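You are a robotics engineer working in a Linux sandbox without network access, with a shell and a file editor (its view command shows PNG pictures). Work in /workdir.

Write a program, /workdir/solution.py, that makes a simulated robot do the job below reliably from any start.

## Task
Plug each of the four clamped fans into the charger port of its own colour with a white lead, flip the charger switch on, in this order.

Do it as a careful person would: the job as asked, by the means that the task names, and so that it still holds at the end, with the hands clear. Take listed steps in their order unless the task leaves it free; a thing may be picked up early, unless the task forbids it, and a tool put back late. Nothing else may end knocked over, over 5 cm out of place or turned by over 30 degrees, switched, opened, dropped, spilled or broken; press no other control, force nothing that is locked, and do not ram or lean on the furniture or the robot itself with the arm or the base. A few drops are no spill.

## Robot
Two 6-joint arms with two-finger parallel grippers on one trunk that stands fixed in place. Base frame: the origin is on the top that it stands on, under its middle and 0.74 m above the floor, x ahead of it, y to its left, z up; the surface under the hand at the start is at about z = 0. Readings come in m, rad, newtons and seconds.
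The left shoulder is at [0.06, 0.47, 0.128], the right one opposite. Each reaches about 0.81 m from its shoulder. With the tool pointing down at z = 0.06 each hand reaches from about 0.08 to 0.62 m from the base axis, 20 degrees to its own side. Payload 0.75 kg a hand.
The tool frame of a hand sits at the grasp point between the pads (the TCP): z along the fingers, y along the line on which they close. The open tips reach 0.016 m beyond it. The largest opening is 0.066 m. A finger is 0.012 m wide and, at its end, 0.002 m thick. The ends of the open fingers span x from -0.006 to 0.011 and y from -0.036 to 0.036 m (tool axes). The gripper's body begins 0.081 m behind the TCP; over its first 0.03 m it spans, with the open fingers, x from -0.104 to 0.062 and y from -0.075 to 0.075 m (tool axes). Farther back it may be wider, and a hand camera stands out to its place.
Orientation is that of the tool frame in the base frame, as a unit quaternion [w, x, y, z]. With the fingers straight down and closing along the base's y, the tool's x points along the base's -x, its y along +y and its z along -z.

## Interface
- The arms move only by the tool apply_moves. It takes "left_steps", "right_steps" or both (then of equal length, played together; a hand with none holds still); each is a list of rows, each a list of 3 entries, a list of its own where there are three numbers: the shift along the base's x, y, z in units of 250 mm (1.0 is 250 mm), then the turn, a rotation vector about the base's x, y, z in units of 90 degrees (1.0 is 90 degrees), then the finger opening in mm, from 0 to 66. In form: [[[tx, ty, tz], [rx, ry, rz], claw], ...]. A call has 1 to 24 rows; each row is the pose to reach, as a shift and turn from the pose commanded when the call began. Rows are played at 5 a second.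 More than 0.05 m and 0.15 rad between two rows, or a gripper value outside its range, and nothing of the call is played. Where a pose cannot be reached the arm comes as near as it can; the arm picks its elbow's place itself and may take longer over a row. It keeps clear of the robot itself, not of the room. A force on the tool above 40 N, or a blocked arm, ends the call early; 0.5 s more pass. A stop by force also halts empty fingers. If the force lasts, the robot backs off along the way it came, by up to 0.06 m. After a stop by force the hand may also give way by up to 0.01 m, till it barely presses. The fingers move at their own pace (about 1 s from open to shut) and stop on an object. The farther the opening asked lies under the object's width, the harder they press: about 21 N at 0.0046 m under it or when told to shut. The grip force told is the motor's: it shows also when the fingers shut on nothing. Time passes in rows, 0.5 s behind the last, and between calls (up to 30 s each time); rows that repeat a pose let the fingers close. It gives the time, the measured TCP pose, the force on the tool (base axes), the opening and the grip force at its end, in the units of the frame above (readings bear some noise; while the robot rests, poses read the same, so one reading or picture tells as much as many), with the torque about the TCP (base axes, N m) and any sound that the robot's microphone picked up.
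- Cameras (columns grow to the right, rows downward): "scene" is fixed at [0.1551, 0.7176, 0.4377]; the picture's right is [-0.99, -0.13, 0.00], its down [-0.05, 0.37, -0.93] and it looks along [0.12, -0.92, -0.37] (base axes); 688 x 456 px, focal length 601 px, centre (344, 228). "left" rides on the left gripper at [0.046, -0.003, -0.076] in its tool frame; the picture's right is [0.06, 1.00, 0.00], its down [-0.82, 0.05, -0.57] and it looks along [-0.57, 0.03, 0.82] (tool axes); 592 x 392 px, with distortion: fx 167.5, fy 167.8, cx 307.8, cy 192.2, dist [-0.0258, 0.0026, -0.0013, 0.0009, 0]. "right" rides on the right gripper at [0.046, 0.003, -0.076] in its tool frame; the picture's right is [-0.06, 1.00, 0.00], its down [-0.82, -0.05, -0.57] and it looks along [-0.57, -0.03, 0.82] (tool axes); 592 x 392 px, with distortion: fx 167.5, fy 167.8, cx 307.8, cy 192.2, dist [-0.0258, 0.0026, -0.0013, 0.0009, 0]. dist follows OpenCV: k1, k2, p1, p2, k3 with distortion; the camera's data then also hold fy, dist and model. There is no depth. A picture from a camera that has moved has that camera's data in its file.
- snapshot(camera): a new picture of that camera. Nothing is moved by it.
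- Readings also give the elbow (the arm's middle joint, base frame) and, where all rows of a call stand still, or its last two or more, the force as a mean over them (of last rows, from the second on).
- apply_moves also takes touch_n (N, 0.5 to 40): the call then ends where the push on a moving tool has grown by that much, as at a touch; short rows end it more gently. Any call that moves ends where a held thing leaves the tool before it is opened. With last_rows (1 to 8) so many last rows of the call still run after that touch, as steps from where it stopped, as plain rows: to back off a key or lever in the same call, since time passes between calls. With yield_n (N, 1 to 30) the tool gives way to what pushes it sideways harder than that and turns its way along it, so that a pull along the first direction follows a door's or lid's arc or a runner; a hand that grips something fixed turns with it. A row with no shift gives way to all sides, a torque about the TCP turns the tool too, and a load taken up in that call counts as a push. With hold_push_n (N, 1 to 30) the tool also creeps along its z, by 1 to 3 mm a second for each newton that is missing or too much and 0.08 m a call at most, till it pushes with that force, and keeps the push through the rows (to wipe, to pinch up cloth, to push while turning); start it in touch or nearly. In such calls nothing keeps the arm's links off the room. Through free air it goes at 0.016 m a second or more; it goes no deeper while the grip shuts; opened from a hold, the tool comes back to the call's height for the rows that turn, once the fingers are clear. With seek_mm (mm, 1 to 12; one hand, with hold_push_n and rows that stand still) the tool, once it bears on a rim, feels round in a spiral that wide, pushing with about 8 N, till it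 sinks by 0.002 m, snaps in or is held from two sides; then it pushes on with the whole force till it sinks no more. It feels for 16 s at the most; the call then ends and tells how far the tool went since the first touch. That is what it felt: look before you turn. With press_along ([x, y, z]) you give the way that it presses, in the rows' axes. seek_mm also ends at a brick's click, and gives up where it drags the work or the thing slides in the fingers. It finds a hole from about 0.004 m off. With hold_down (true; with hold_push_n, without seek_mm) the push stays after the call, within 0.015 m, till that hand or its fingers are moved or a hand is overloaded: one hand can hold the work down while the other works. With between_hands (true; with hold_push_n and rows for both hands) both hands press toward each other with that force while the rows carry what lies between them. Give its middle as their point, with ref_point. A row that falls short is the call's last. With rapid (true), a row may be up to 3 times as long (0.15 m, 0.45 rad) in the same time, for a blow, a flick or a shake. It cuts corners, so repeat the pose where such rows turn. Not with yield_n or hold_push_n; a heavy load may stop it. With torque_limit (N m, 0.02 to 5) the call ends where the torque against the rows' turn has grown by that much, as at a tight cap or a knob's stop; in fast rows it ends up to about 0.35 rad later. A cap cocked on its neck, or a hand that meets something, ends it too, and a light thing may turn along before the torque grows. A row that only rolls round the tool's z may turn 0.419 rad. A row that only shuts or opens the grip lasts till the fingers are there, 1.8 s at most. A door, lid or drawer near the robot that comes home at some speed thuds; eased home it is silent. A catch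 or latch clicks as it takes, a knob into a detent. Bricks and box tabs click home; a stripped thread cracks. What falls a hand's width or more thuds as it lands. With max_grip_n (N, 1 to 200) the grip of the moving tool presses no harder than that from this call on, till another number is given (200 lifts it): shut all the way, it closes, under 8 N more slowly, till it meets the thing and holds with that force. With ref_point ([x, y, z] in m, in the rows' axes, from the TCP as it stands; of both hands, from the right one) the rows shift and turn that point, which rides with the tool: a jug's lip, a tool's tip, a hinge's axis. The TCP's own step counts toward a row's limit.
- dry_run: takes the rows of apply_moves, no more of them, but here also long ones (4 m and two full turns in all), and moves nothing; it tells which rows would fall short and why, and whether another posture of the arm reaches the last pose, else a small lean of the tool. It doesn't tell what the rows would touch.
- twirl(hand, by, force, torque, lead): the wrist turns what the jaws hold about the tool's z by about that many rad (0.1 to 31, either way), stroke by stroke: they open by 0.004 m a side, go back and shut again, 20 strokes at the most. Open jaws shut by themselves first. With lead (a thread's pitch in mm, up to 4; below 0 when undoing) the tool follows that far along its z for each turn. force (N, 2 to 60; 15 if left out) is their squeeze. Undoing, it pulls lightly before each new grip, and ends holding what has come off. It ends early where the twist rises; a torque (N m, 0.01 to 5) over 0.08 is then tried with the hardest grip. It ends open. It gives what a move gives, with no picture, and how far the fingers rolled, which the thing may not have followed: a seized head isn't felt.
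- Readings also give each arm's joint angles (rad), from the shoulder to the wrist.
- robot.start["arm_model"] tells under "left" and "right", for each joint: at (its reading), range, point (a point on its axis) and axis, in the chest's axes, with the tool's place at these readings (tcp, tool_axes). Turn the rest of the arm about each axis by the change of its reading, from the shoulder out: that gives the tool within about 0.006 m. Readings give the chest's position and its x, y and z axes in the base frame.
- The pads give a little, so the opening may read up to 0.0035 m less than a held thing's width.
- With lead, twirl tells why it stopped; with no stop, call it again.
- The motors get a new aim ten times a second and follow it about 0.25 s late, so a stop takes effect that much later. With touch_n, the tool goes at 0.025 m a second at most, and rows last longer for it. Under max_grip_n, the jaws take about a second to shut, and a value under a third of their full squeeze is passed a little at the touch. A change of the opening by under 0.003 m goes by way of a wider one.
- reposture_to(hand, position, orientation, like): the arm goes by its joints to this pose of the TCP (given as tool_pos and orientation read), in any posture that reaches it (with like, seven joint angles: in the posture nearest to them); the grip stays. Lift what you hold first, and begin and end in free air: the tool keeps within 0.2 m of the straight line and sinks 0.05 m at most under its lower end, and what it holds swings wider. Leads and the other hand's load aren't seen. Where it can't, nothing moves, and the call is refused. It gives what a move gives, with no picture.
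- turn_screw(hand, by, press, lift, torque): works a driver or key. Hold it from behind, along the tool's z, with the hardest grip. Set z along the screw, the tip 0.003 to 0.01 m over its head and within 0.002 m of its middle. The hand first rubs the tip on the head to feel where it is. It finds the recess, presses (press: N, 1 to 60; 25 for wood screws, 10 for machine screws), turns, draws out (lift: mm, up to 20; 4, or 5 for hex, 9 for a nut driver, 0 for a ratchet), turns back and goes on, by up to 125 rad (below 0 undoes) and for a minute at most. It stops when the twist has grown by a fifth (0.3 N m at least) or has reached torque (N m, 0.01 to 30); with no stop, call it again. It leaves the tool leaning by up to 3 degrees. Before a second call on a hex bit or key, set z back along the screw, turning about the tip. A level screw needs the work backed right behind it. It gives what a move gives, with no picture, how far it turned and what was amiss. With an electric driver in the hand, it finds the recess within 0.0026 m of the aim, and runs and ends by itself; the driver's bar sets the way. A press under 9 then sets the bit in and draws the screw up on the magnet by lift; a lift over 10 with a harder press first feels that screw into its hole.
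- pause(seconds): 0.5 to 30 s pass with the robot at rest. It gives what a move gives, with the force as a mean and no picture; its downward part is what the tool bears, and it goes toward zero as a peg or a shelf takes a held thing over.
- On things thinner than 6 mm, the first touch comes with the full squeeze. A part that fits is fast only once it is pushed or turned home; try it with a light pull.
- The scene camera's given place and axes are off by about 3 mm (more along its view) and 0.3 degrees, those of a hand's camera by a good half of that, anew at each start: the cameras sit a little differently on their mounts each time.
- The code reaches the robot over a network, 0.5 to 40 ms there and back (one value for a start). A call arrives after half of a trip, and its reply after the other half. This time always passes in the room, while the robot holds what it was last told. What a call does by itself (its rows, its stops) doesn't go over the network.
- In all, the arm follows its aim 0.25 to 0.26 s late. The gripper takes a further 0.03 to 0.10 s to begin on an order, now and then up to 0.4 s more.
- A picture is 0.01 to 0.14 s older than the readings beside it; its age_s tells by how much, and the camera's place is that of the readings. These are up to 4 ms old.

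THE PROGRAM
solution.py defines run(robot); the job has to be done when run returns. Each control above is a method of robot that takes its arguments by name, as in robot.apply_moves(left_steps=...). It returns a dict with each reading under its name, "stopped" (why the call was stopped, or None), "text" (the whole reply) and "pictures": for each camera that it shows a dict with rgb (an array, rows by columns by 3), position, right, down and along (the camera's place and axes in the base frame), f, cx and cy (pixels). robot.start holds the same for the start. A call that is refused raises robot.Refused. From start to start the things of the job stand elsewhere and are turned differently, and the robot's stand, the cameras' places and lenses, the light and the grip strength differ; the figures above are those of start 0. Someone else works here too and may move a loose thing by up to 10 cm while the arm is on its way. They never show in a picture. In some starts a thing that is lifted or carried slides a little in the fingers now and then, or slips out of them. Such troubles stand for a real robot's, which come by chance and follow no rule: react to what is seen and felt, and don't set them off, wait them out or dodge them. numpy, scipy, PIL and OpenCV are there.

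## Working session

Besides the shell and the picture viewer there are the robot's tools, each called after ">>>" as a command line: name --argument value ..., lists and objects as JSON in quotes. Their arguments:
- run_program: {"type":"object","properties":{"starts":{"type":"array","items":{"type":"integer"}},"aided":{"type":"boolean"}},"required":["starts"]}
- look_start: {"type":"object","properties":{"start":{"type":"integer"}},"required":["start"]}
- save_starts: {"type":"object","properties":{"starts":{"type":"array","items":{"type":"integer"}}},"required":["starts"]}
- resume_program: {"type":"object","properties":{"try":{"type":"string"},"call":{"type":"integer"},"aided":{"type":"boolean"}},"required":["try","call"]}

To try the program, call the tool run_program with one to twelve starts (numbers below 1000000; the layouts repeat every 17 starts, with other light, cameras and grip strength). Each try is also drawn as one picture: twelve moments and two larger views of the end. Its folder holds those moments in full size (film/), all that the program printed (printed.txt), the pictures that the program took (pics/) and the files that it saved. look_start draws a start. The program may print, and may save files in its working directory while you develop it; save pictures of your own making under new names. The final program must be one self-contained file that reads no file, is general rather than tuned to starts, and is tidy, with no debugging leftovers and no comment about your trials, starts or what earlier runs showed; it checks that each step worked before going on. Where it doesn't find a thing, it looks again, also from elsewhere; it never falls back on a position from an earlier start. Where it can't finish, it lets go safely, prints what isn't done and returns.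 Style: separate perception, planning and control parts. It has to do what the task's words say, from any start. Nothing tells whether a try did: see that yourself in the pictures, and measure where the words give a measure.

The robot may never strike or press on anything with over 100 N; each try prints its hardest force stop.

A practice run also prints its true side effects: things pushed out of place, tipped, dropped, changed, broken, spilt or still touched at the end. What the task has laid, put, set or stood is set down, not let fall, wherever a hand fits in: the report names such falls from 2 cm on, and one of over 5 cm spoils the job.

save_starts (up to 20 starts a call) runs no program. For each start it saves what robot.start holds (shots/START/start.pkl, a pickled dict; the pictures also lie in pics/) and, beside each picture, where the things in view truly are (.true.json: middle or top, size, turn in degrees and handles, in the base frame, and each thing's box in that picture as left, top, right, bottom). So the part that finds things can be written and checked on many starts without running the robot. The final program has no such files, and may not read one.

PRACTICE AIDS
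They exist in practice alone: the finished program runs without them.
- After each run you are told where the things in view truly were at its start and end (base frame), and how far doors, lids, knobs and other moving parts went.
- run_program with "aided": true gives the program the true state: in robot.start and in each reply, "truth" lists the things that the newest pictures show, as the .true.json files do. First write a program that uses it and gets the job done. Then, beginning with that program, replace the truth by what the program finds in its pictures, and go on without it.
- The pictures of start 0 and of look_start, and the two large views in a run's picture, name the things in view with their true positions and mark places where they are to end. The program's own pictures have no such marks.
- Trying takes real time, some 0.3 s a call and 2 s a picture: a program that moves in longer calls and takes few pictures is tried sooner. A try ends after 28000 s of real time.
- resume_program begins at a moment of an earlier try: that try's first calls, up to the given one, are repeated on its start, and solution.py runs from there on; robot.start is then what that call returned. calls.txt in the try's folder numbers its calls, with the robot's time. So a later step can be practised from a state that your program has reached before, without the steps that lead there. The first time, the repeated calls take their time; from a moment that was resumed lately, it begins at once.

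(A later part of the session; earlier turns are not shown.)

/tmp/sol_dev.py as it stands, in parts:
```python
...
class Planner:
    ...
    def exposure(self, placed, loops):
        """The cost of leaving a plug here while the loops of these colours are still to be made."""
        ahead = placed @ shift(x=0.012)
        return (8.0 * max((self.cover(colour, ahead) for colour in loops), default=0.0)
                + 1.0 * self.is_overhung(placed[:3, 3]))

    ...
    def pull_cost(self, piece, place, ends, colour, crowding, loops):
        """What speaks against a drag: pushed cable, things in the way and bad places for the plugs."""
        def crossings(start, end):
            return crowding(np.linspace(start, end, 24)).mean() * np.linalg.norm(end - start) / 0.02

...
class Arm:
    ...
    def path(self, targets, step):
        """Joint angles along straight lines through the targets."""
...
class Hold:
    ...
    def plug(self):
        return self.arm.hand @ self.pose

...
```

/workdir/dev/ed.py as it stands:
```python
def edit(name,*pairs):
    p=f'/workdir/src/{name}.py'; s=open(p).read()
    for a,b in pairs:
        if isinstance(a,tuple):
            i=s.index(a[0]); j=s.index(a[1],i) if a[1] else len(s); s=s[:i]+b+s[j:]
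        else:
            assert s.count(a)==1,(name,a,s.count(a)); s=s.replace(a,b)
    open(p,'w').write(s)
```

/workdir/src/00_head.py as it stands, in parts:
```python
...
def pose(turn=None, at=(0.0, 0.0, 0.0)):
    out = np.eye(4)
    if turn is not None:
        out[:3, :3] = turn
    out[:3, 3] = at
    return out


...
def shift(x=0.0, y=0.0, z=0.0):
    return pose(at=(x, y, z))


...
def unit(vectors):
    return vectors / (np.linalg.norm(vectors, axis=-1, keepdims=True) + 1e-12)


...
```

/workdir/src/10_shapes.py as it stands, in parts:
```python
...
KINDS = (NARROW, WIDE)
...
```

View /workdir/view/a.png

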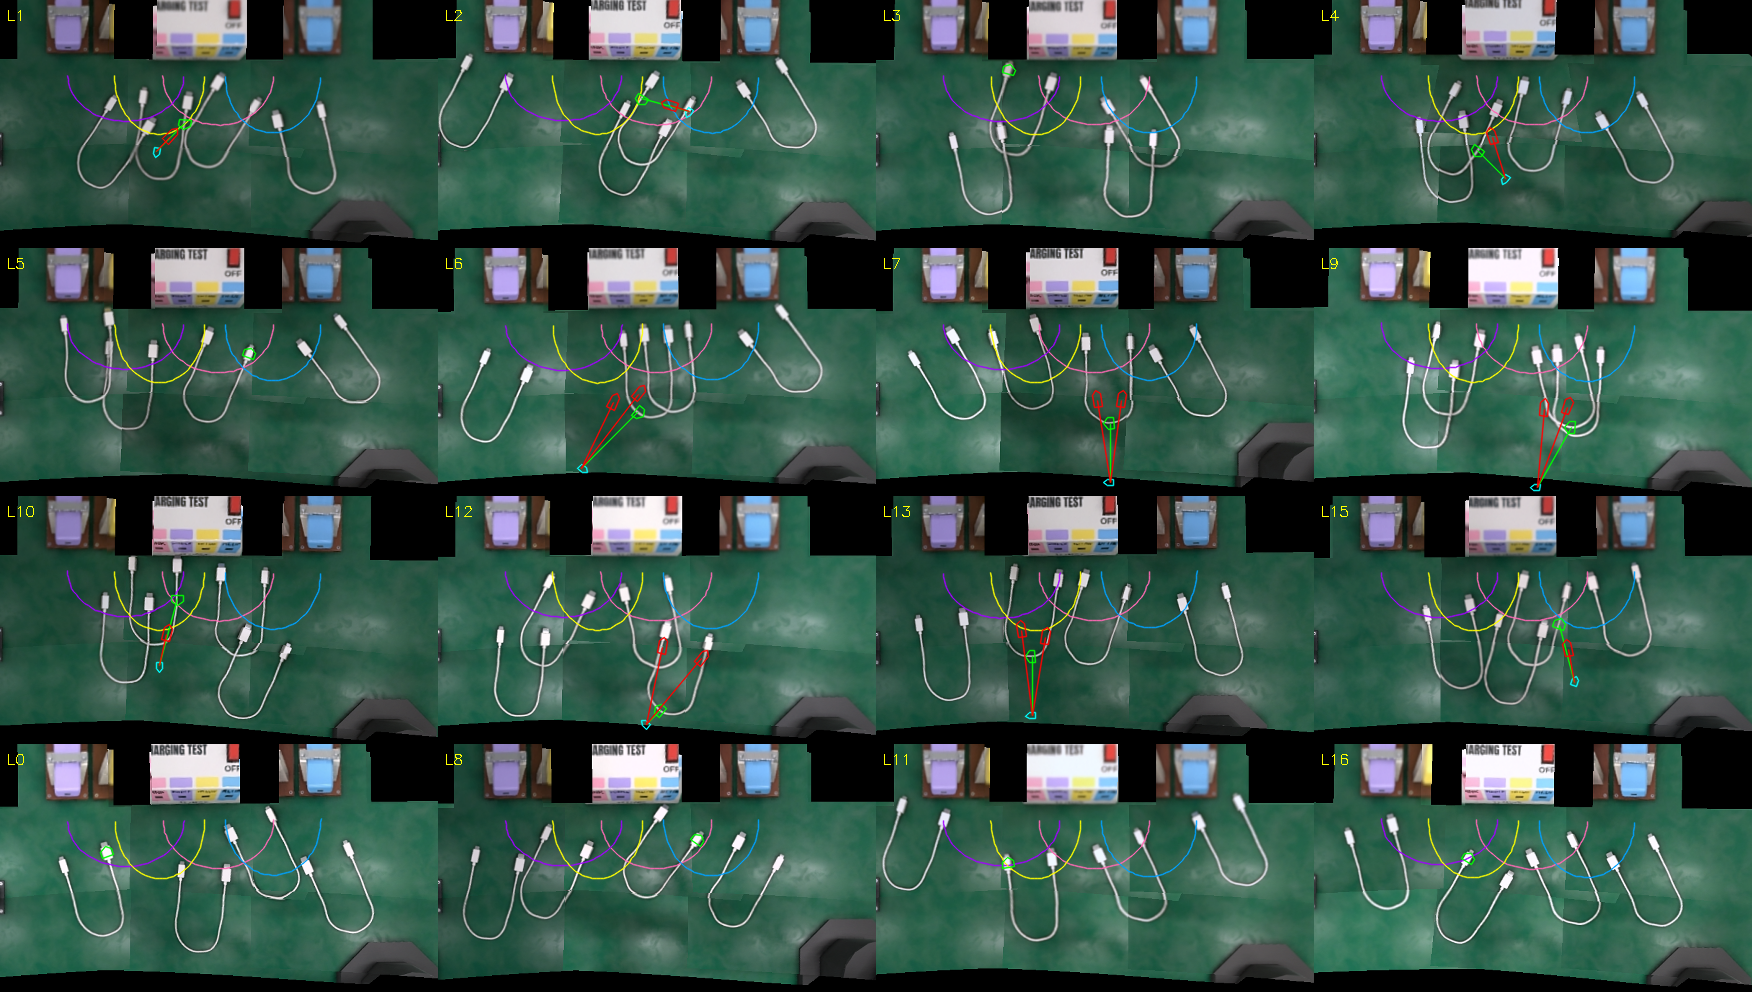

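```bash
cd /workdir; export OMP_NUM_THREADS=1 OPENBLAS_NUM_THREADS=1
cat > /tmp/e.py <<'E'
import sys; sys.path.insert(0,'/workdir/dev')
from ed import edit
edit('65_plan',
('''                place = shift(far * np.cos(heading), far * np.sin(heading)) @ piece.pose
                drawn = {kind: np.linalg.norm((tails[kind] - place[:3, 3])[:2]) - reaches[kind] for kind in KINDS}
                if all(drawn[kind] > 0.025 for kind in kinds) and all(drawn[kind] < 0 for kind in lead.seated):''',
'''                way = np.array([np.cos(heading), np.sin(heading), 0.0])
                place = shift(*far * way) @ piece.pose
                drawn = {kind: np.linalg.norm((tails[kind] - place[:3, 3])[:2]) - reaches[kind] for kind in KINDS}
                if (all(drawn[kind] > 0.025 and way @ unit(piece.at - tails[kind]) > 0.6 for kind in kinds)
                        and all(drawn[kind] < 0 for kind in lead.seated)):'''),
('''    def pull_cost(self, piece, place, ends, colour, crowding, loops):''','''    def pull_cost(self, piece, place, ends, lead, colour, crowding, loops):'''),
('''        cost = 5 * np.linalg.norm(way) + 20 * abs(way @ piece.pose[:3, 0]) + crossings(piece.at, place[:3, 3])
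''','''        cost = 5 * np.linalg.norm(way) + 30 * abs(way @ piece.pose[:3, 0]) + crossings(piece.at, place[:3, 3])
        cost += sum(self.exposure(plug.pose, loops) for kind, plug in lead.plugs.items() if kind not in ends and loops)
'''),
('''self.pull_cost(*pull, colour, crowding, loops)''','''self.pull_cost(*pull, lead, colour, crowding, loops)'''))
E
python /tmp/e.py
(O=/tmp/1.png python dev/t_tab.py L{1,2,4,6} > /tmp/a.txt & O=/tmp/2.png python dev/t_tab.py L9 L10 L12 L15 > /tmp/b.txt; wait); cat /tmp/a.txt /tmp/b.txt | sed 's/ plug//g'; python -c "
import cv2,numpy as np; cv2.imwrite('/workdir/view/a.png',np.vstack([cv2.imread('/tmp/1.png'),cv2.imread('/tmp/2.png')]))"
```

```text
 order ['pink', 'blue', 'purple', 'yellow'] 3.0
 clear yellow ['wide'] 3.2 cable
L1 12.2 6.5 ('yellow', 'wide', 'cable', 'right', True)
 order ['yellow', 'pink', 'blue', 'purple'] 2.3
 clear pink ['wide'] 4.6 cable
L2 7.2 4.6 ('pink', 'wide', 'cable', 'right', True)
 order ['pink', 'blue', 'purple', 'yellow'] 3.0
 clear yellow ['wide'] 9.1 wide
L4 7.7 8.2 ('yellow', 'wide', 'wide', 'left', True)
 order ['pink', 'blue', 'yellow', 'purple'] 3.0
 clear yellow ['narrow', 'wide'] 6.5 narrow
L6 7.1 5.4 ('yellow', 'narrow', 'narrow', 'right', True)
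 order ['blue', 'pink', 'purple', 'yellow'] 6.0
 clear pink ['narrow', 'wide'] 6.6 narrow
L9 12.8 3.8 ('pink', 'narrow', 'narrow', 'right', True)
 order ['pink', 'blue', 'purple', 'yellow'] 3.0
 clear yellow ['wide'] 4.5 cable
L10 5.9 6.1 ('yellow', 'wide', 'cable', 'right', True)
 order ['pink', 'blue', 'yellow', 'purple'] 2.5
 clear blue ['wide'] 1.3 cable
L12 8.9 3.9 ('blue', 'wide', 'cable', 'right', True)
 order ['blue', 'purple', 'yellow', 'pink'] 3.0
 clear pink ['narrow'] 5.8 narrow
L15 7.2 5.5 ('pink', 'narrow', 'narrow', 'right', True)
```

View /workdir/view/a.png

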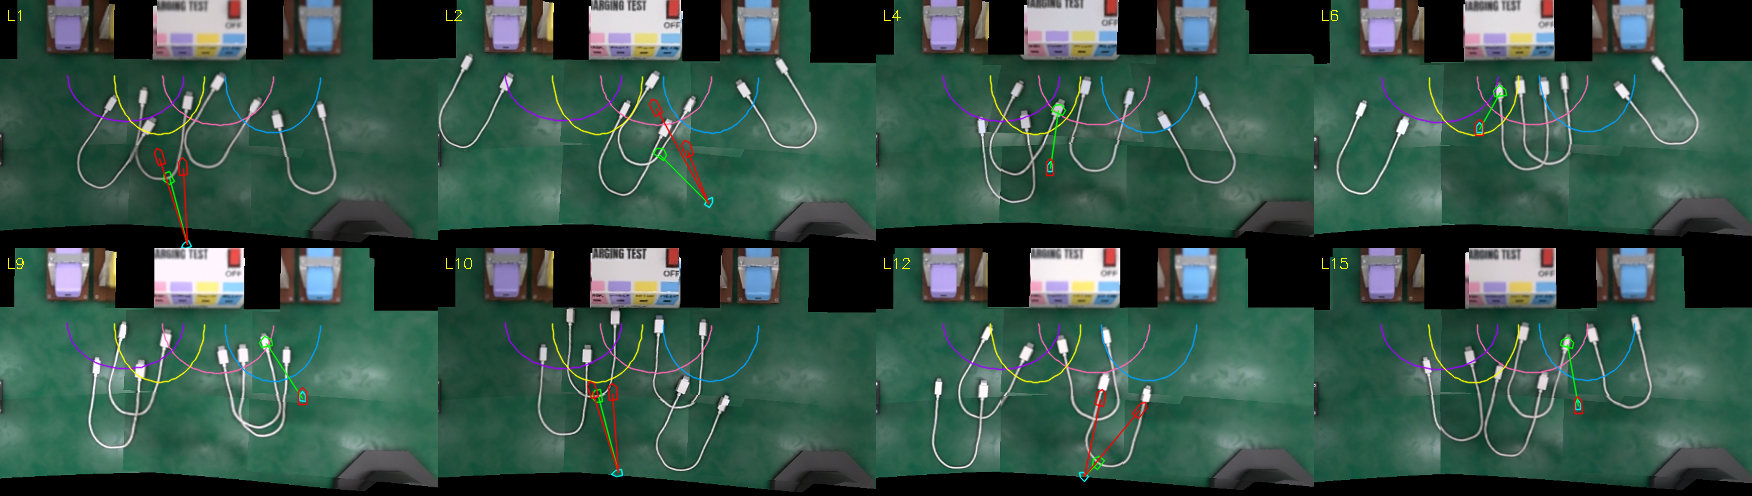

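```bash
cd /workdir; ls; ls src dev bak runs | head -150; wc -l src/*.py
```

```text
bak
dev
exp
pics
runs
shots
solution.py
src
start0
tables
view
bak:
src_010
src_013
src_015
src_016

dev:
__pycache__
an1.py
an2.py
an3.py
ba.pkl
ba.py
build.py
cal.py
col.py
ed.py
fing.py
grab.py
grab1.py
hook.py
joints.py
layouts.py
lg.sh
lib0.py
mont.py
over.py
pics.py
rec.py
show.py
t_3d.py
t_3d2.py
t_cal.py
t_clut.py
t_col.py
t_fan.py
t_held.py
t_held2.py
t_lay.py
t_loop.py
t_map.py
t_nudge.py
t_nudge2.py
t_ord.py
t_order.py
t_plan.py
t_play.py
t_rig.py
t_spot.py
t_strap.py
t_sw.py
t_sw2.py
t_tab.py
tab.py
tri.py
zoom.py

runs:
002_start0
003_start0
004_start0
005_start0
005_start1
005_start12
005_start13
005_start7
006_start0
007_start1
007_start12
007_start13
007_start5
007_start8
008_start0
009_start0
009_start17
009_start34
009_start51
010_start0
010_start1
010_start12
011_start0
012_start0
013_start13
013_start2
013_start3
013_start4
013_start5
013_start7
014_start4
015_start10
015_start11
015_start14
015_start15
015_start16
015_start19
015_start22
015_start25
015_start6
015_start9
016_start18
016_start21
016_start23
016_start24
016_start26
016_start28
016_start30
016_start32
016_start36
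016_start39

src:
00_head.py
10_shapes.py
20_picture.py
30_map.py
35_rig.py
40_table.py
60_eyes.py
65_plan.py
70_arm.py
80_job.py
   164 src/00_head.py
   218 src/10_shapes.py
   200 src/20_picture.py
   196 src/30_map.py
   104 src/35_rig.py
   279 src/40_table.py
    88 src/60_eyes.py
   424 src/65_plan.py
   216 src/70_arm.py
   336 src/80_job.py
  2225 total
```

```bash
cd /workdir; cat src/65_plan.py
```

```text
# ======================================================================================
# Planning
# ======================================================================================

OUTWARD = {"left": 1, "right": -1}
FINGER_END = np.array([2.9, 0.0, 16.85]) * MM
HOVER = 58 * MM
CARRY_HEIGHT = 53 * MM

# How a plug is taken: by which hand, its lean, where along the body the fingers close (mm),
# how far their tips stay over the table (mm), and how far each stands off before closing (mm).
Grip = namedtuple("Grip", "side lean along clear room")

# The next thing to do for one end of a lead: take its plug to its socket, or else take the plug
# or a piece of its cable to a place on the table; `ends` tells where plugs will lie after that.
Step = namedtuple("Step", "lead kind colour taken grip place ends")


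def cost_of(option):
    return option[0]


def hold_of(kind, grip):
    """The hand's pose in the frame of the plug that it holds."""
    leaned = hand_pose((0, 0, 0), 0.0, grip.lean)
    lowest = min(carry(leaned, np.array([FINGER_TIP_REAR, FINGER_TIP_FRONT]) * MM)[:, 2])
    return shift(grip.along * MM - carry(leaned, FINGER_END)[0], 0, (grip.clear - kind.half_height) * MM - lowest) @ leaned


def hand_points(opening):
    """Points on the outline of the fingers and of the gripper's body, in the tool frame."""
    half = opening / 2
    levels = [(17, -2, 8, half + 2), (-25, -17, 17, half + 20), (-81, -40, 30, half + 45), (-82, -104, 62, 75),
              (-111, -104, 62, 75)]
    corners = np.array([[(x, side * y, z) for x in np.linspace(front, rear, 3) for side in (-1, -0.4, 0.4, 1)]
                        for z, front, rear, y in levels])
    return np.linspace(corners[:-1], corners[1:], 8).reshape(-1, 3) * MM


def dragged(tail, path, reach, kind):
    """The pose in which a plug lands when a piece of its cable, `reach` away at most, is drawn along a path."""
    for point in path:
        away = (tail - point)[:2]
        tail = point + np.r_[away, 0.0] * min(1.0, reach / np.linalg.norm(away))
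    heading = np.arctan2(away[1], away[0])
    return on_table(*tail[:2], heading, kind.half_height * MM) @ shift(x=(PLUG_HALF_LENGTH + SLEEVE_LENGTH) * MM)


class Planner:
    """Chooses views, grips and the order of the work."""

    LEANS = np.radians([12, 20, 4, 28, 35])

    def __init__(self, calibration, leads):
        self.calibration, self.leads = calibration, leads
        self.rest = {side: hand_pose((0.2, 0.36 * sign, 0.28)) for side, sign in OUTWARD.items()}
        self.rest_joints = {side: calibration.kinematics[side].solve(self.rest[side], calibration.kinematics[side].zero)[0]
                            for side in SIDES}

    def strain(self, side, *hands, least_bend=0.75):
        """How awkward these hand poses are for an arm: 0 if easy, infinite if out of reach."""
        joints, worst = self.rest_joints[side], 0.0
        limits = self.calibration.kinematics[side].limits
        for hand in hands:
            joints, reached = self.calibration.joints(side, hand, joints)
            margin = np.minimum(joints - limits[:, 0], limits[:, 1] - joints).min()
            if not reached or margin < 0.1 or joints[2] < least_bend or joints[4] < 0.2:
                return np.inf
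            worst = max(worst, 3 * (0.9 - joints[2]), 4 * (0.45 - joints[4]))
        return worst

    def view(self, hands, sides=SIDES):
        """The first of these hand poses that an arm reaches well, and that arm."""
        for hand in hands:
            strains = {side: self.strain(side, hand, least_bend=0.5) for side in sides}
            side = min(sides, key=lambda side: (strains[side], np.linalg.norm(hand[:3, 3] - self.rest[side][:3, 3])))
            if np.isfinite(strains[side]):
                return side, hand
        return None

    @staticmethod
    def first_views(side):
        """Views of the far part of the table, for a hand that has not seen the charger yet."""
        return [hand_pose((x, OUTWARD[side] * y, z), 0.0, np.radians(35))
                for x, y, z in ((0.32, 0.15, 0.22), (0.27, 0.05, 0.26), (0.3, 0.3, 0.25), (0.38, 0.2, 0.25))]

    def rig_views(self, offsets, sides):
        """Views of the sockets, each hand's so far to its own side of the charger's middle."""
        charger = self.calibration.thing("charger")
        views = (self.view((charger @ hand_pose((-0.09, OUTWARD[side] * (y + aside), 0.15), 0.0, np.radians(35))
                            for aside in (0.0, 0.04, 0.08, 0.12)), (side,)) for y, side in product(offsets, sides))
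        return [view for view in views if view]

    def close_views(self, place):
        """Views of a place on the charger or a fan from close by, first from straight behind it."""
        views = (self.view(place @ on_table(0, 0, heading) @ hand_pose((-0.02, 0, 0.06), 0.0, lean)
                           for lean in (0.45, 0.6, 0.75)) for heading in (0.0, 0.5, -0.5))
        return [view for view in views if view]

    def pressing(self, place, corner):
        """An arm and the pose in which a corner of its fingertips touches a place from above."""
        hands = (hand_pose((0, 0, 0), heading, lean) for lean, heading in product((0.45, 0.6), (0.0, 0.5, -0.5)))
        found = self.view(place @ shift(*-carry(hand, corner)) @ hand for hand in hands)
        if found is None:
            raise Trouble("neither arm reaches the switch")
        return found

    def table_views(self, around=None, aside=0.0):
        """Views from above of the table before the charger; only near some places, if given."""
        charger, views = self.calibration.thing("charger"), []
        for column, y in enumerate(np.array([-0.26, 0.0, 0.26]) + aside):
            if around is None or any(abs(carry(inverse(charger), place)[1] - y) < 0.2 for place in around):
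                for x in (-0.065, -0.225)[::1 if column % 2 else -1]:
                    views.append(self.view(charger @ hand_pose((x - back, y, z), 0.0, lean) for z, back, lean in (
                        (0.2, 0.0, 0.0), (0.19, 0.0, 0.1), (0.17, 0.01, 0.15), (0.15, 0.03, 0.25))))
        return [view for view in views if view]

    def collides(self, hand, opening, margin=2 * MM):
        """Whether a hand would touch the charger, a fan or a plug in them."""
        points = carry(hand, hand_points(opening))
        seated = [(plug.pose, Block((-22, -kind.half_width, -60), (13, kind.half_width, 5)))
                  for lead in self.leads for kind, plug in lead.seated.items()]
        return any(solid.holds(carry(inverse(placed), points), margin).any()
                   for placed, solid in self.calibration.solids() + seated)

    def clear_above(self, hand, opening):
        """This hand pose, raised till the hand is well clear of the charger and the fans."""
        raised = (shift(z=height) @ hand for height in np.arange(0.0, 0.1, 0.008))
        return next((hand for hand in raised if not self.collides(hand, opening, 9 * MM)), shift(z=0.1) @ hand)

    def free_way(self, start, goal):
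        """Poses through which an empty hand goes to a goal without touching the charger or a fan."""
        high = [shift(z=max(0.12 - end[2, 3], 0.0)) @ end for end in (start, goal)]
        for stops in ([goal], [high[1], goal]):
            passed = (part_way(start, stops[0], part) for part in np.linspace(0.05, 0.95, 19))
            if not any(self.collides(hand, 66.0, 7 * MM) for hand in passed):
                return stops
        return [*high, goal]

    def is_overhung(self, place):
        """Whether the cable of a plug in a socket may hang over a place."""
        for lead in self.leads:
            if not lead.loose():
                if np.linalg.norm(self.calibration.loop(lead.colour) - place[:2], axis=1).min() < 0.04:
                    return True
            elif lead.seated:
                x, y, _ = carry(inverse(*(plug.pose for plug in lead.seated.values())), place)
                if np.hypot(x, y) < 0.18 and abs(y) < 0.035 + 1.2 * max(-x - 0.035, 0.0):
                    return True
        return False

    def clutter(self, plug, grip, pictures):
        """From 0 to 1: how surely the fingers would come down on, or round, another cable or plug."""
        ys = plug.kind.half_width + np.arange(2.2, grip.room + 3.1, 1.3)
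        tips, shanks = grip.along + np.arange(-6, 6.1, 3), np.arange(-15, 12.1, 3)
        spaces = [(tips, np.r_[-ys, ys], (2.0, 6.0) if grip.clear < 4 else (7.0,))]
        if self.is_overhung(plug.at):
            spaces += [(tips, np.r_[-ys, ys], np.arange(10, 25, 3)),
                       (shanks, np.linspace(-ys[-1], ys[-1], 13), np.arange(22, 52, 3))]
        lying = on_table(*plug.at[:2], heading_of(plug.pose))
        taken = (occupancy(pictures, carry(lying, lattice(*space)), plug).max(2) for space in spaces)
        return max(float(np.sort(space.ravel())[-3:].mean()) for space in taken)

    def grips(self, plug, pictures, goals=(), sides=SIDES):
        """(cost, grip) for the ways of taking a plug on to these plug poses, best first."""
        lying, found = level(plug.pose, plug.kind), []
        places = {}
        alongs, clears = ((-3,), (0.4,)) if plug.kind is CABLE else ((-3, -7, 1), (1.3, 4.4))
        for along, clear, room in product(alongs, clears, (4.5, 3.0)):
            clutter = self.clutter(plug, Grip(None, 0, along, clear, room), pictures)
            places[along, clear, room] = (np.interp(clutter, (0.25, 0.55, 0.8), (0.0, 2.5, 12.0))
                                          + 0.1 * abs(along + 3) + 0.8 * (clear > 4) + 0.3 * (room < 4))
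        for side, lean in product(sides, self.LEANS):
            hold = hold_of(plug.kind, Grip(side, lean, -3, 1.3, 4.5))
            strain = self.strain(side, shift(z=HOVER) @ lying @ hold, lying @ hold, *(goal @ hold for goal in goals))
            for place in sorted(places, key=places.get) if np.isfinite(strain) else ():
                grip = Grip(side, lean, *place)
                if not self.collides(lying @ hold_of(plug.kind, grip), 2 * (plug.kind.half_width + grip.room)):
                    found.append((places[place] + strain + 1.5 * abs(lean - self.LEANS[0]), grip))
                    break
        return sorted(found, key=cost_of)

    def way(self, start, goal, kind):
        """Poses through which a held plug goes to a goal, clear of the sockets and their cables."""
        if kind is CABLE:
            return [shift(z=0.012) @ start, goal]
        charger = self.calibration.thing("charger")
        start, goal = inverse(charger) @ start, inverse(charger) @ goal
        back = min(-0.03 - carry(start, plug_tip(kind))[0], 0.0)
        stops = [shift(z=0.004) @ start, shift(back, 0, 0.008) @ start, shift(back, 0, CARRY_HEIGHT - start[2, 3]) @ start]
        over = shift(z=CARRY_HEIGHT - goal[2, 3]) @ goal
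        if abs(goal[1, 3] - start[1, 3]) > 0.04:
            stops += [shift(x=min(-0.085 - end[0, 3], 0.0)) @ end for end in (stops[-1], over)]
        return [charger @ stop for stop in (*stops, over, goal)]

    def way_in(self, colour, kind):
        seat = self.calibration.seat(colour, kind)
        return shift(z=CARRY_HEIGHT - seat[2, 3]) @ seat @ shift(x=-0.04), seat @ shift(x=0.008)

    @staticmethod
    def way_down(place):
        return shift(z=HOVER) @ place, place

    @staticmethod
    def litter(placed, pictures):
        """From 0 to 1: how much lies or hangs beside a place where a plug is to lie."""
        ys = np.arange(6, 21, 2)
        grid = lattice(np.arange(-20, 21, 4), np.r_[-ys, ys], np.arange(3, 45, 4))
        taken = occupancy(pictures, carry(on_table(*placed[:2, 3], heading_of(placed)), grid))
        return float(np.sort(taken.max(2).ravel())[-10:].mean())

    def cover(self, colour, placed):
        """From 0 to 1: how surely a plug that lies here would be under or inside the loop of a colour."""
        loop = self.calibration.loop(colour)
        ahead = 0.1 * self.calibration.thing(colour)[:2, 0]
        outline = np.vstack([loop[0] + ahead, loop, loop[-1] + ahead]).astype(np.float32)
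        depth = max(cv2.pointPolygonTest(outline, carry(placed, (x, 0, 0))[:2].tolist(), True) + margin
                    for x, margin in ((0.0, 0.024), (0.02, 0.01)))
        return float(np.clip(0.5 + depth / 0.016, 0, 1))

    def exposure(self, placed, loops):
        """The cost of leaving a plug here while the loops of these colours are still to be made."""
        ahead = placed @ shift(x=0.012)
        return (8.0 * max((self.cover(colour, ahead) for colour in loops), default=0.0)
                + 1.0 * self.is_overhung(placed[:3, 3]))

    def free_places(self, lead, kind, table, loops=()):
        """(cost, pose) for places on the table where this end of a lead could be laid, best first."""
        charger, found = self.calibration.thing("charger"), []
        patch = np.array([(x, y, 0) for x in range(-24, 25, 3) for y in range(-20, 21, 3)]) * MM
        other = lead.places.get(other_end(kind), lead.places[kind])
        for x, y, heading in product(np.arange(-0.24, -0.06, 0.02), np.arange(-0.34, 0.31, 0.02), np.radians([-30, 0, 30])):
            placed = charger @ on_table(x, y, heading, kind.half_height * MM)
            if 0.05 < np.linalg.norm(carry(placed, (-0.06, 0, 0)) - other) < (CABLE_LENGTH - 90) * MM:
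                found.append((30 * table.at(carry(placed, patch)).mean() + self.exposure(placed, loops)
                              + 6 * np.linalg.norm(placed[:3, 3] - lead.places[kind]) + 0.3 * abs(heading), placed))
        return sorted(found, key=cost_of)

    def socket_holds(self, colour, kind):
        """(side, hold) for the ways of holding a plug with which an arm can put it into its socket."""
        holds = ((side, hold_of(kind, Grip(side, lean, -3, 1.3, 4.5))) for side, lean in product(SIDES, self.LEANS[:4]))
        return [(side, hold) for side, hold in holds
                if np.isfinite(self.strain(side, *(goal @ hold for goal in self.way_in(colour, kind))))]

    def remoteness(self, placed, holds):
        """From 0 to 1: how hard it is to reach a plug that lies here with any of these holds."""
        return min([1.0] + [self.strain(side, shift(0.01, -0.015 * OUTWARD[side], HOVER) @ placed @ hold)
                            for side, hold in holds])

    def hand_over(self, lead, kind, colour, table, loops, least):
        """(cost, step) for laying a plug out of the loops, where the arm that serves its socket can take it.

        Only steps that cost less than `least` are sought.
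        """
        step, grips = None, self.grips(lead.plugs[kind], table.pictures) if kind in lead.plugs else []
        if not grips:
            return least, step
        holds = self.socket_holds(colour, kind)
        for cost, place in self.free_places(lead, kind, table, loops):
            cost += grips[0][0]
            if cost > least:
                break
            cost += 4 * self.litter(place, table.pictures)
            if cost < least:
                cost += 6 * self.remoteness(place, holds)
            for more, grip in grips:
                more -= grips[0][0]
                if cost + more < least:
                    more += self.strain(grip.side, *(goal @ hold_of(kind, grip) for goal in self.way_down(place)))
                if cost + more < least:
                    least, step = cost + more, Step(lead, kind, colour, lead.plugs[kind], grip, place, {kind: place})
        return least, step

    def put_back(self, lead, kind, table, side, held):
        """A free place on which a hand can lay the plug that it holds, or None."""
        return next((place for _, place in self.free_places(lead, kind, table)[:200]
                     if np.isfinite(self.strain(side, *(goal @ inverse(held) for goal in self.way_down(place))))), None)

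    def pulls(self, lead, kinds, cable, table):
        """(piece of cable, place, where loose plugs land) for the drags that move these ends of a lead."""
        tails = {NARROW: cable[0], WIDE: cable[-1]}
        for distance, piece in cable_pieces(table, cable):
            reaches = {kind: max(np.linalg.norm((tails[kind] - piece.at)[:2]), 0.85 * length)
                       for kind, length in ((NARROW, distance), (WIDE, CABLE_LENGTH * MM - distance))}
            for heading, far in product(np.radians(np.arange(0, 360, 15)), np.arange(0.04, 0.17, 0.02)):
                way = np.array([np.cos(heading), np.sin(heading), 0.0])
                place = shift(*far * way) @ piece.pose
                drawn = {kind: np.linalg.norm((tails[kind] - place[:3, 3])[:2]) - reaches[kind] for kind in KINDS}
                if (all(drawn[kind] > 0.025 and way @ unit(piece.at - tails[kind]) > 0.6 for kind in kinds)
                        and all(drawn[kind] < 0 for kind in lead.seated)):
                    path = np.linspace(piece.at, place[:3, 3], 6)
                    yield piece, place, {kind: dragged(tails[kind], path, reaches[kind], kind)
                                         for kind in KINDS if drawn[kind] > 0.005}

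    def pull_cost(self, piece, place, ends, lead, colour, crowding, loops):
        """What speaks against a drag: pushed cable, things in the way and bad places for the plugs."""
        def crossings(start, end):
            return crowding(np.linspace(start, end, 24)).mean() * np.linalg.norm(end - start) / 0.02

        way, middle = place[:3, 3] - piece.at, self.calibration.loop(colour).mean(0)
        cost = 5 * np.linalg.norm(way) + 30 * abs(way @ piece.pose[:3, 0]) + crossings(piece.at, place[:3, 3])
        cost += sum(self.exposure(plug.pose, loops) for kind, plug in lead.plugs.items() if kind not in ends and loops)
        for landed in ends.values():
            local = inverse(self.calibration.thing("charger")) @ landed
            if not -0.25 < local[0, 3] < -0.04:
                return np.inf
            cost += (5 * crowding(carry(landed, np.array([(-12, 0, 0), (0, 0, 0), (12, 0, 0)]) * MM)).max()
                     + 0.5 * crossings(place[:3, 3], landed[:3, 3]) + self.exposure(landed, loops)
                     + 0.4 * heading_of(local) ** 2 + 20 * (landed[1, 3] - middle[1]) ** 2)
        return cost

    def drag(self, lead, kinds, colour, table, loops, least):
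        """(cost, step) for dragging these plugs by their cable from where they can't be taken or can't stay.

        Only steps that cost less than `least` are sought.
        """
        step, cable = None, cable_of(table, lead, kinds[0])
        crowding = partial(table.at, layer=table.crowding(cable))
        holds = {kind: self.socket_holds(colour, kind) for kind in lead.loose()}
        pulls = ((self.pull_cost(*pull, lead, colour, crowding, loops), *pull) for pull in self.pulls(lead, kinds, cable, table))
        for cost, piece, place, ends in sorted(pulls, key=cost_of)[:150]:
            if cost > least:
                break
            passed = [part_way(place, piece.pose, part) for part in (0.0, 0.3, 0.6)]
            cost += sum(3 * self.litter(placed, table.pictures) for placed in (*passed, *ends.values())
                        if self.is_overhung(placed[:3, 3]))
            for kind, landed in ends.items():
                cost += 4 * self.remoteness(landed, holds[kind]) if cost < least else 0.0
            for turn in (np.eye(4), on_table(0, 0, np.pi)) if cost < least else ():
                taken = Plug(CABLE, piece.pose @ turn, piece.quality)
                for more, grip in self.grips(taken, table.pictures, self.way_down(place @ turn))[:1]:
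                    if cost + more < least and not self.collides(place @ turn @ hold_of(CABLE, grip), 22.0):
                        least, step = cost + more, Step(lead, kinds[0], colour, taken, grip, place @ turn, ends)
        return least, step

    def colours(self):
        """A colour for each lead: the loose leads, from right to left, get the free fans in that order."""
        across = inverse(self.calibration.thing("charger"))
        loose = [lead for lead in self.leads if not lead.seated and lead.places]
        loose.sort(key=lambda lead: carry(across, list(lead.places.values()))[:, 1].mean())
        given = {lead: lead.colour for lead in self.leads if lead.seated}
        free = sorted(set(COLOURS) - set(given.values()), key=lambda colour: (across @ self.calibration.thing(colour))[1, 3])
        return {**given, **dict(zip(loose, free))}

    def orders(self, colours):
        """(cost, order) for the best order of the open leads that begins with each of them.

        A loop that is made over a loose plug fences it in, so that plug has to be moved first.
        """
        leads = [lead for lead in colours if lead.loose()]
        covers = {(first, lead): max((self.cover(colours[first], plug.pose) for plug in lead.plugs.values()), default=0.0)
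                  for first, lead in permutations(leads, 2)}
        best = {}
        for order in permutations(leads):
            first = order[0]
            cost = 1.5 * first.failures - 8.0 * len(first.seated) + 3.0 * (len(first.plugs) < len(first.loose()))
            cost += sum(3.0 * max(covers[earlier, lead] for earlier in order[:k]) for k, lead in enumerate(order[1:], 1))
            best[first] = min(best.get(first, (np.inf,)), (cost, order), key=cost_of)
        return sorted(best.values(), key=cost_of)

    def clearing_step(self, order, colours, table):
        """A step that moves another lead out of the way of the first one's loop, or None.

        Dragging is preferred: a plug that is carried back pushes its cable over its neighbours.
        """
        for k, lead in enumerate(order[1:], 1):
            kinds = [kind for kind, plug in lead.plugs.items() if self.cover(colours[order[0]], plug.pose) > 0.5]
            if kinds and lead.shifts < 4:
                loops = [colours[earlier] for earlier in order[:k]]
                least, step = self.drag(lead, kinds, colours[lead], table, loops, 12.0)
                step = self.hand_over(lead, kinds[0], colours[lead], table, loops, least - 5.0)[1] or step
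                note(" clear", colours[lead], [kind.name for kind in kinds], round(least, 1), step and step.taken.kind.name)
                if step:
                    return step
        return None

    def plug_step(self, lead, kind, colour, table):
        """(cost, step) for taking a plug straight to its socket."""
        grips = self.grips(lead.plugs[kind], table.pictures, self.way_in(colour, kind)) if kind in lead.plugs else []
        return (grips[0][0], Step(lead, kind, colour, lead.plugs[kind], grips[0][1], None, {})) if grips else (np.inf, None)

    def best_step(self, lead, kind, colour, table):
        """(cost, step) for the best way of getting on with a loose plug."""
        least, best = self.plug_step(lead, kind, colour, table)
        for plan, detour in ((partial(self.hand_over, lead, kind), 1.5), (partial(self.drag, lead, [kind]), 1.5)):
            detour += 1.5 * lead.shifts + 2.0 * (best is not None and best.place is not None)
            if least > detour + 1.0:
                cost, step = plan(colour, table, (), min(least - detour, 25.0))
                least, best = (cost + detour, step) if step else (least, best)
        note(" option", colour, kind.name, round(least, 1), best and (best.taken.kind.name, best.place is not None))
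        return least, best

    def drawback(self, lead, kind, colour):
        """The cost of doing this end of a lead before its other one."""
        other = other_end(kind)
        if other in lead.seated:
            return 0.0
        if other not in lead.plugs:
            return 12.0
        x, y, _ = carry(inverse(self.calibration.socket(colour, kind)), lead.plugs[other].at)
        shaded = np.clip((0.04 - abs(y)) / 0.015, 0, 1) * np.interp(x, (-0.16, -0.06, -0.045), (0, 1.5, 4))
        remote = self.remoteness(level(lead.plugs[other].pose, other), self.socket_holds(colour, other))
        return shaded + 6.0 * remote ** 2 + 0.7 * (kind is WIDE)

    def next_step(self, table):
        """The best step of all, or None."""
        colours, least, best = self.colours(), np.inf, None
        for cost, order in self.orders(colours):
            lead, colour = order[0], colours[order[0]]
            kinds = [kind for kind in lead.loose() if lead.plugs or lead.seated]
            for drawback, kind in sorted(((self.drawback(lead, kind, colour), kind) for kind in kinds), key=cost_of):
                if cost + 0.4 * drawback < least:
                    more, step = self.best_step(lead, kind, colour, table)
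                    if cost + 0.4 * (drawback + more) < least:
                        least, best = cost + 0.4 * (drawback + more), (step, order)
        if best is None:
            return None
        note(" order", [colours[lead] for lead in best[1]], round(least, 1))
        return self.clearing_step(best[1], colours, table) or best[0]

    def is_easy(self, step, table):
        return step.taken.kind is not CABLE and self.clutter(step.taken, step.grip, table.pictures) < 0.45
```

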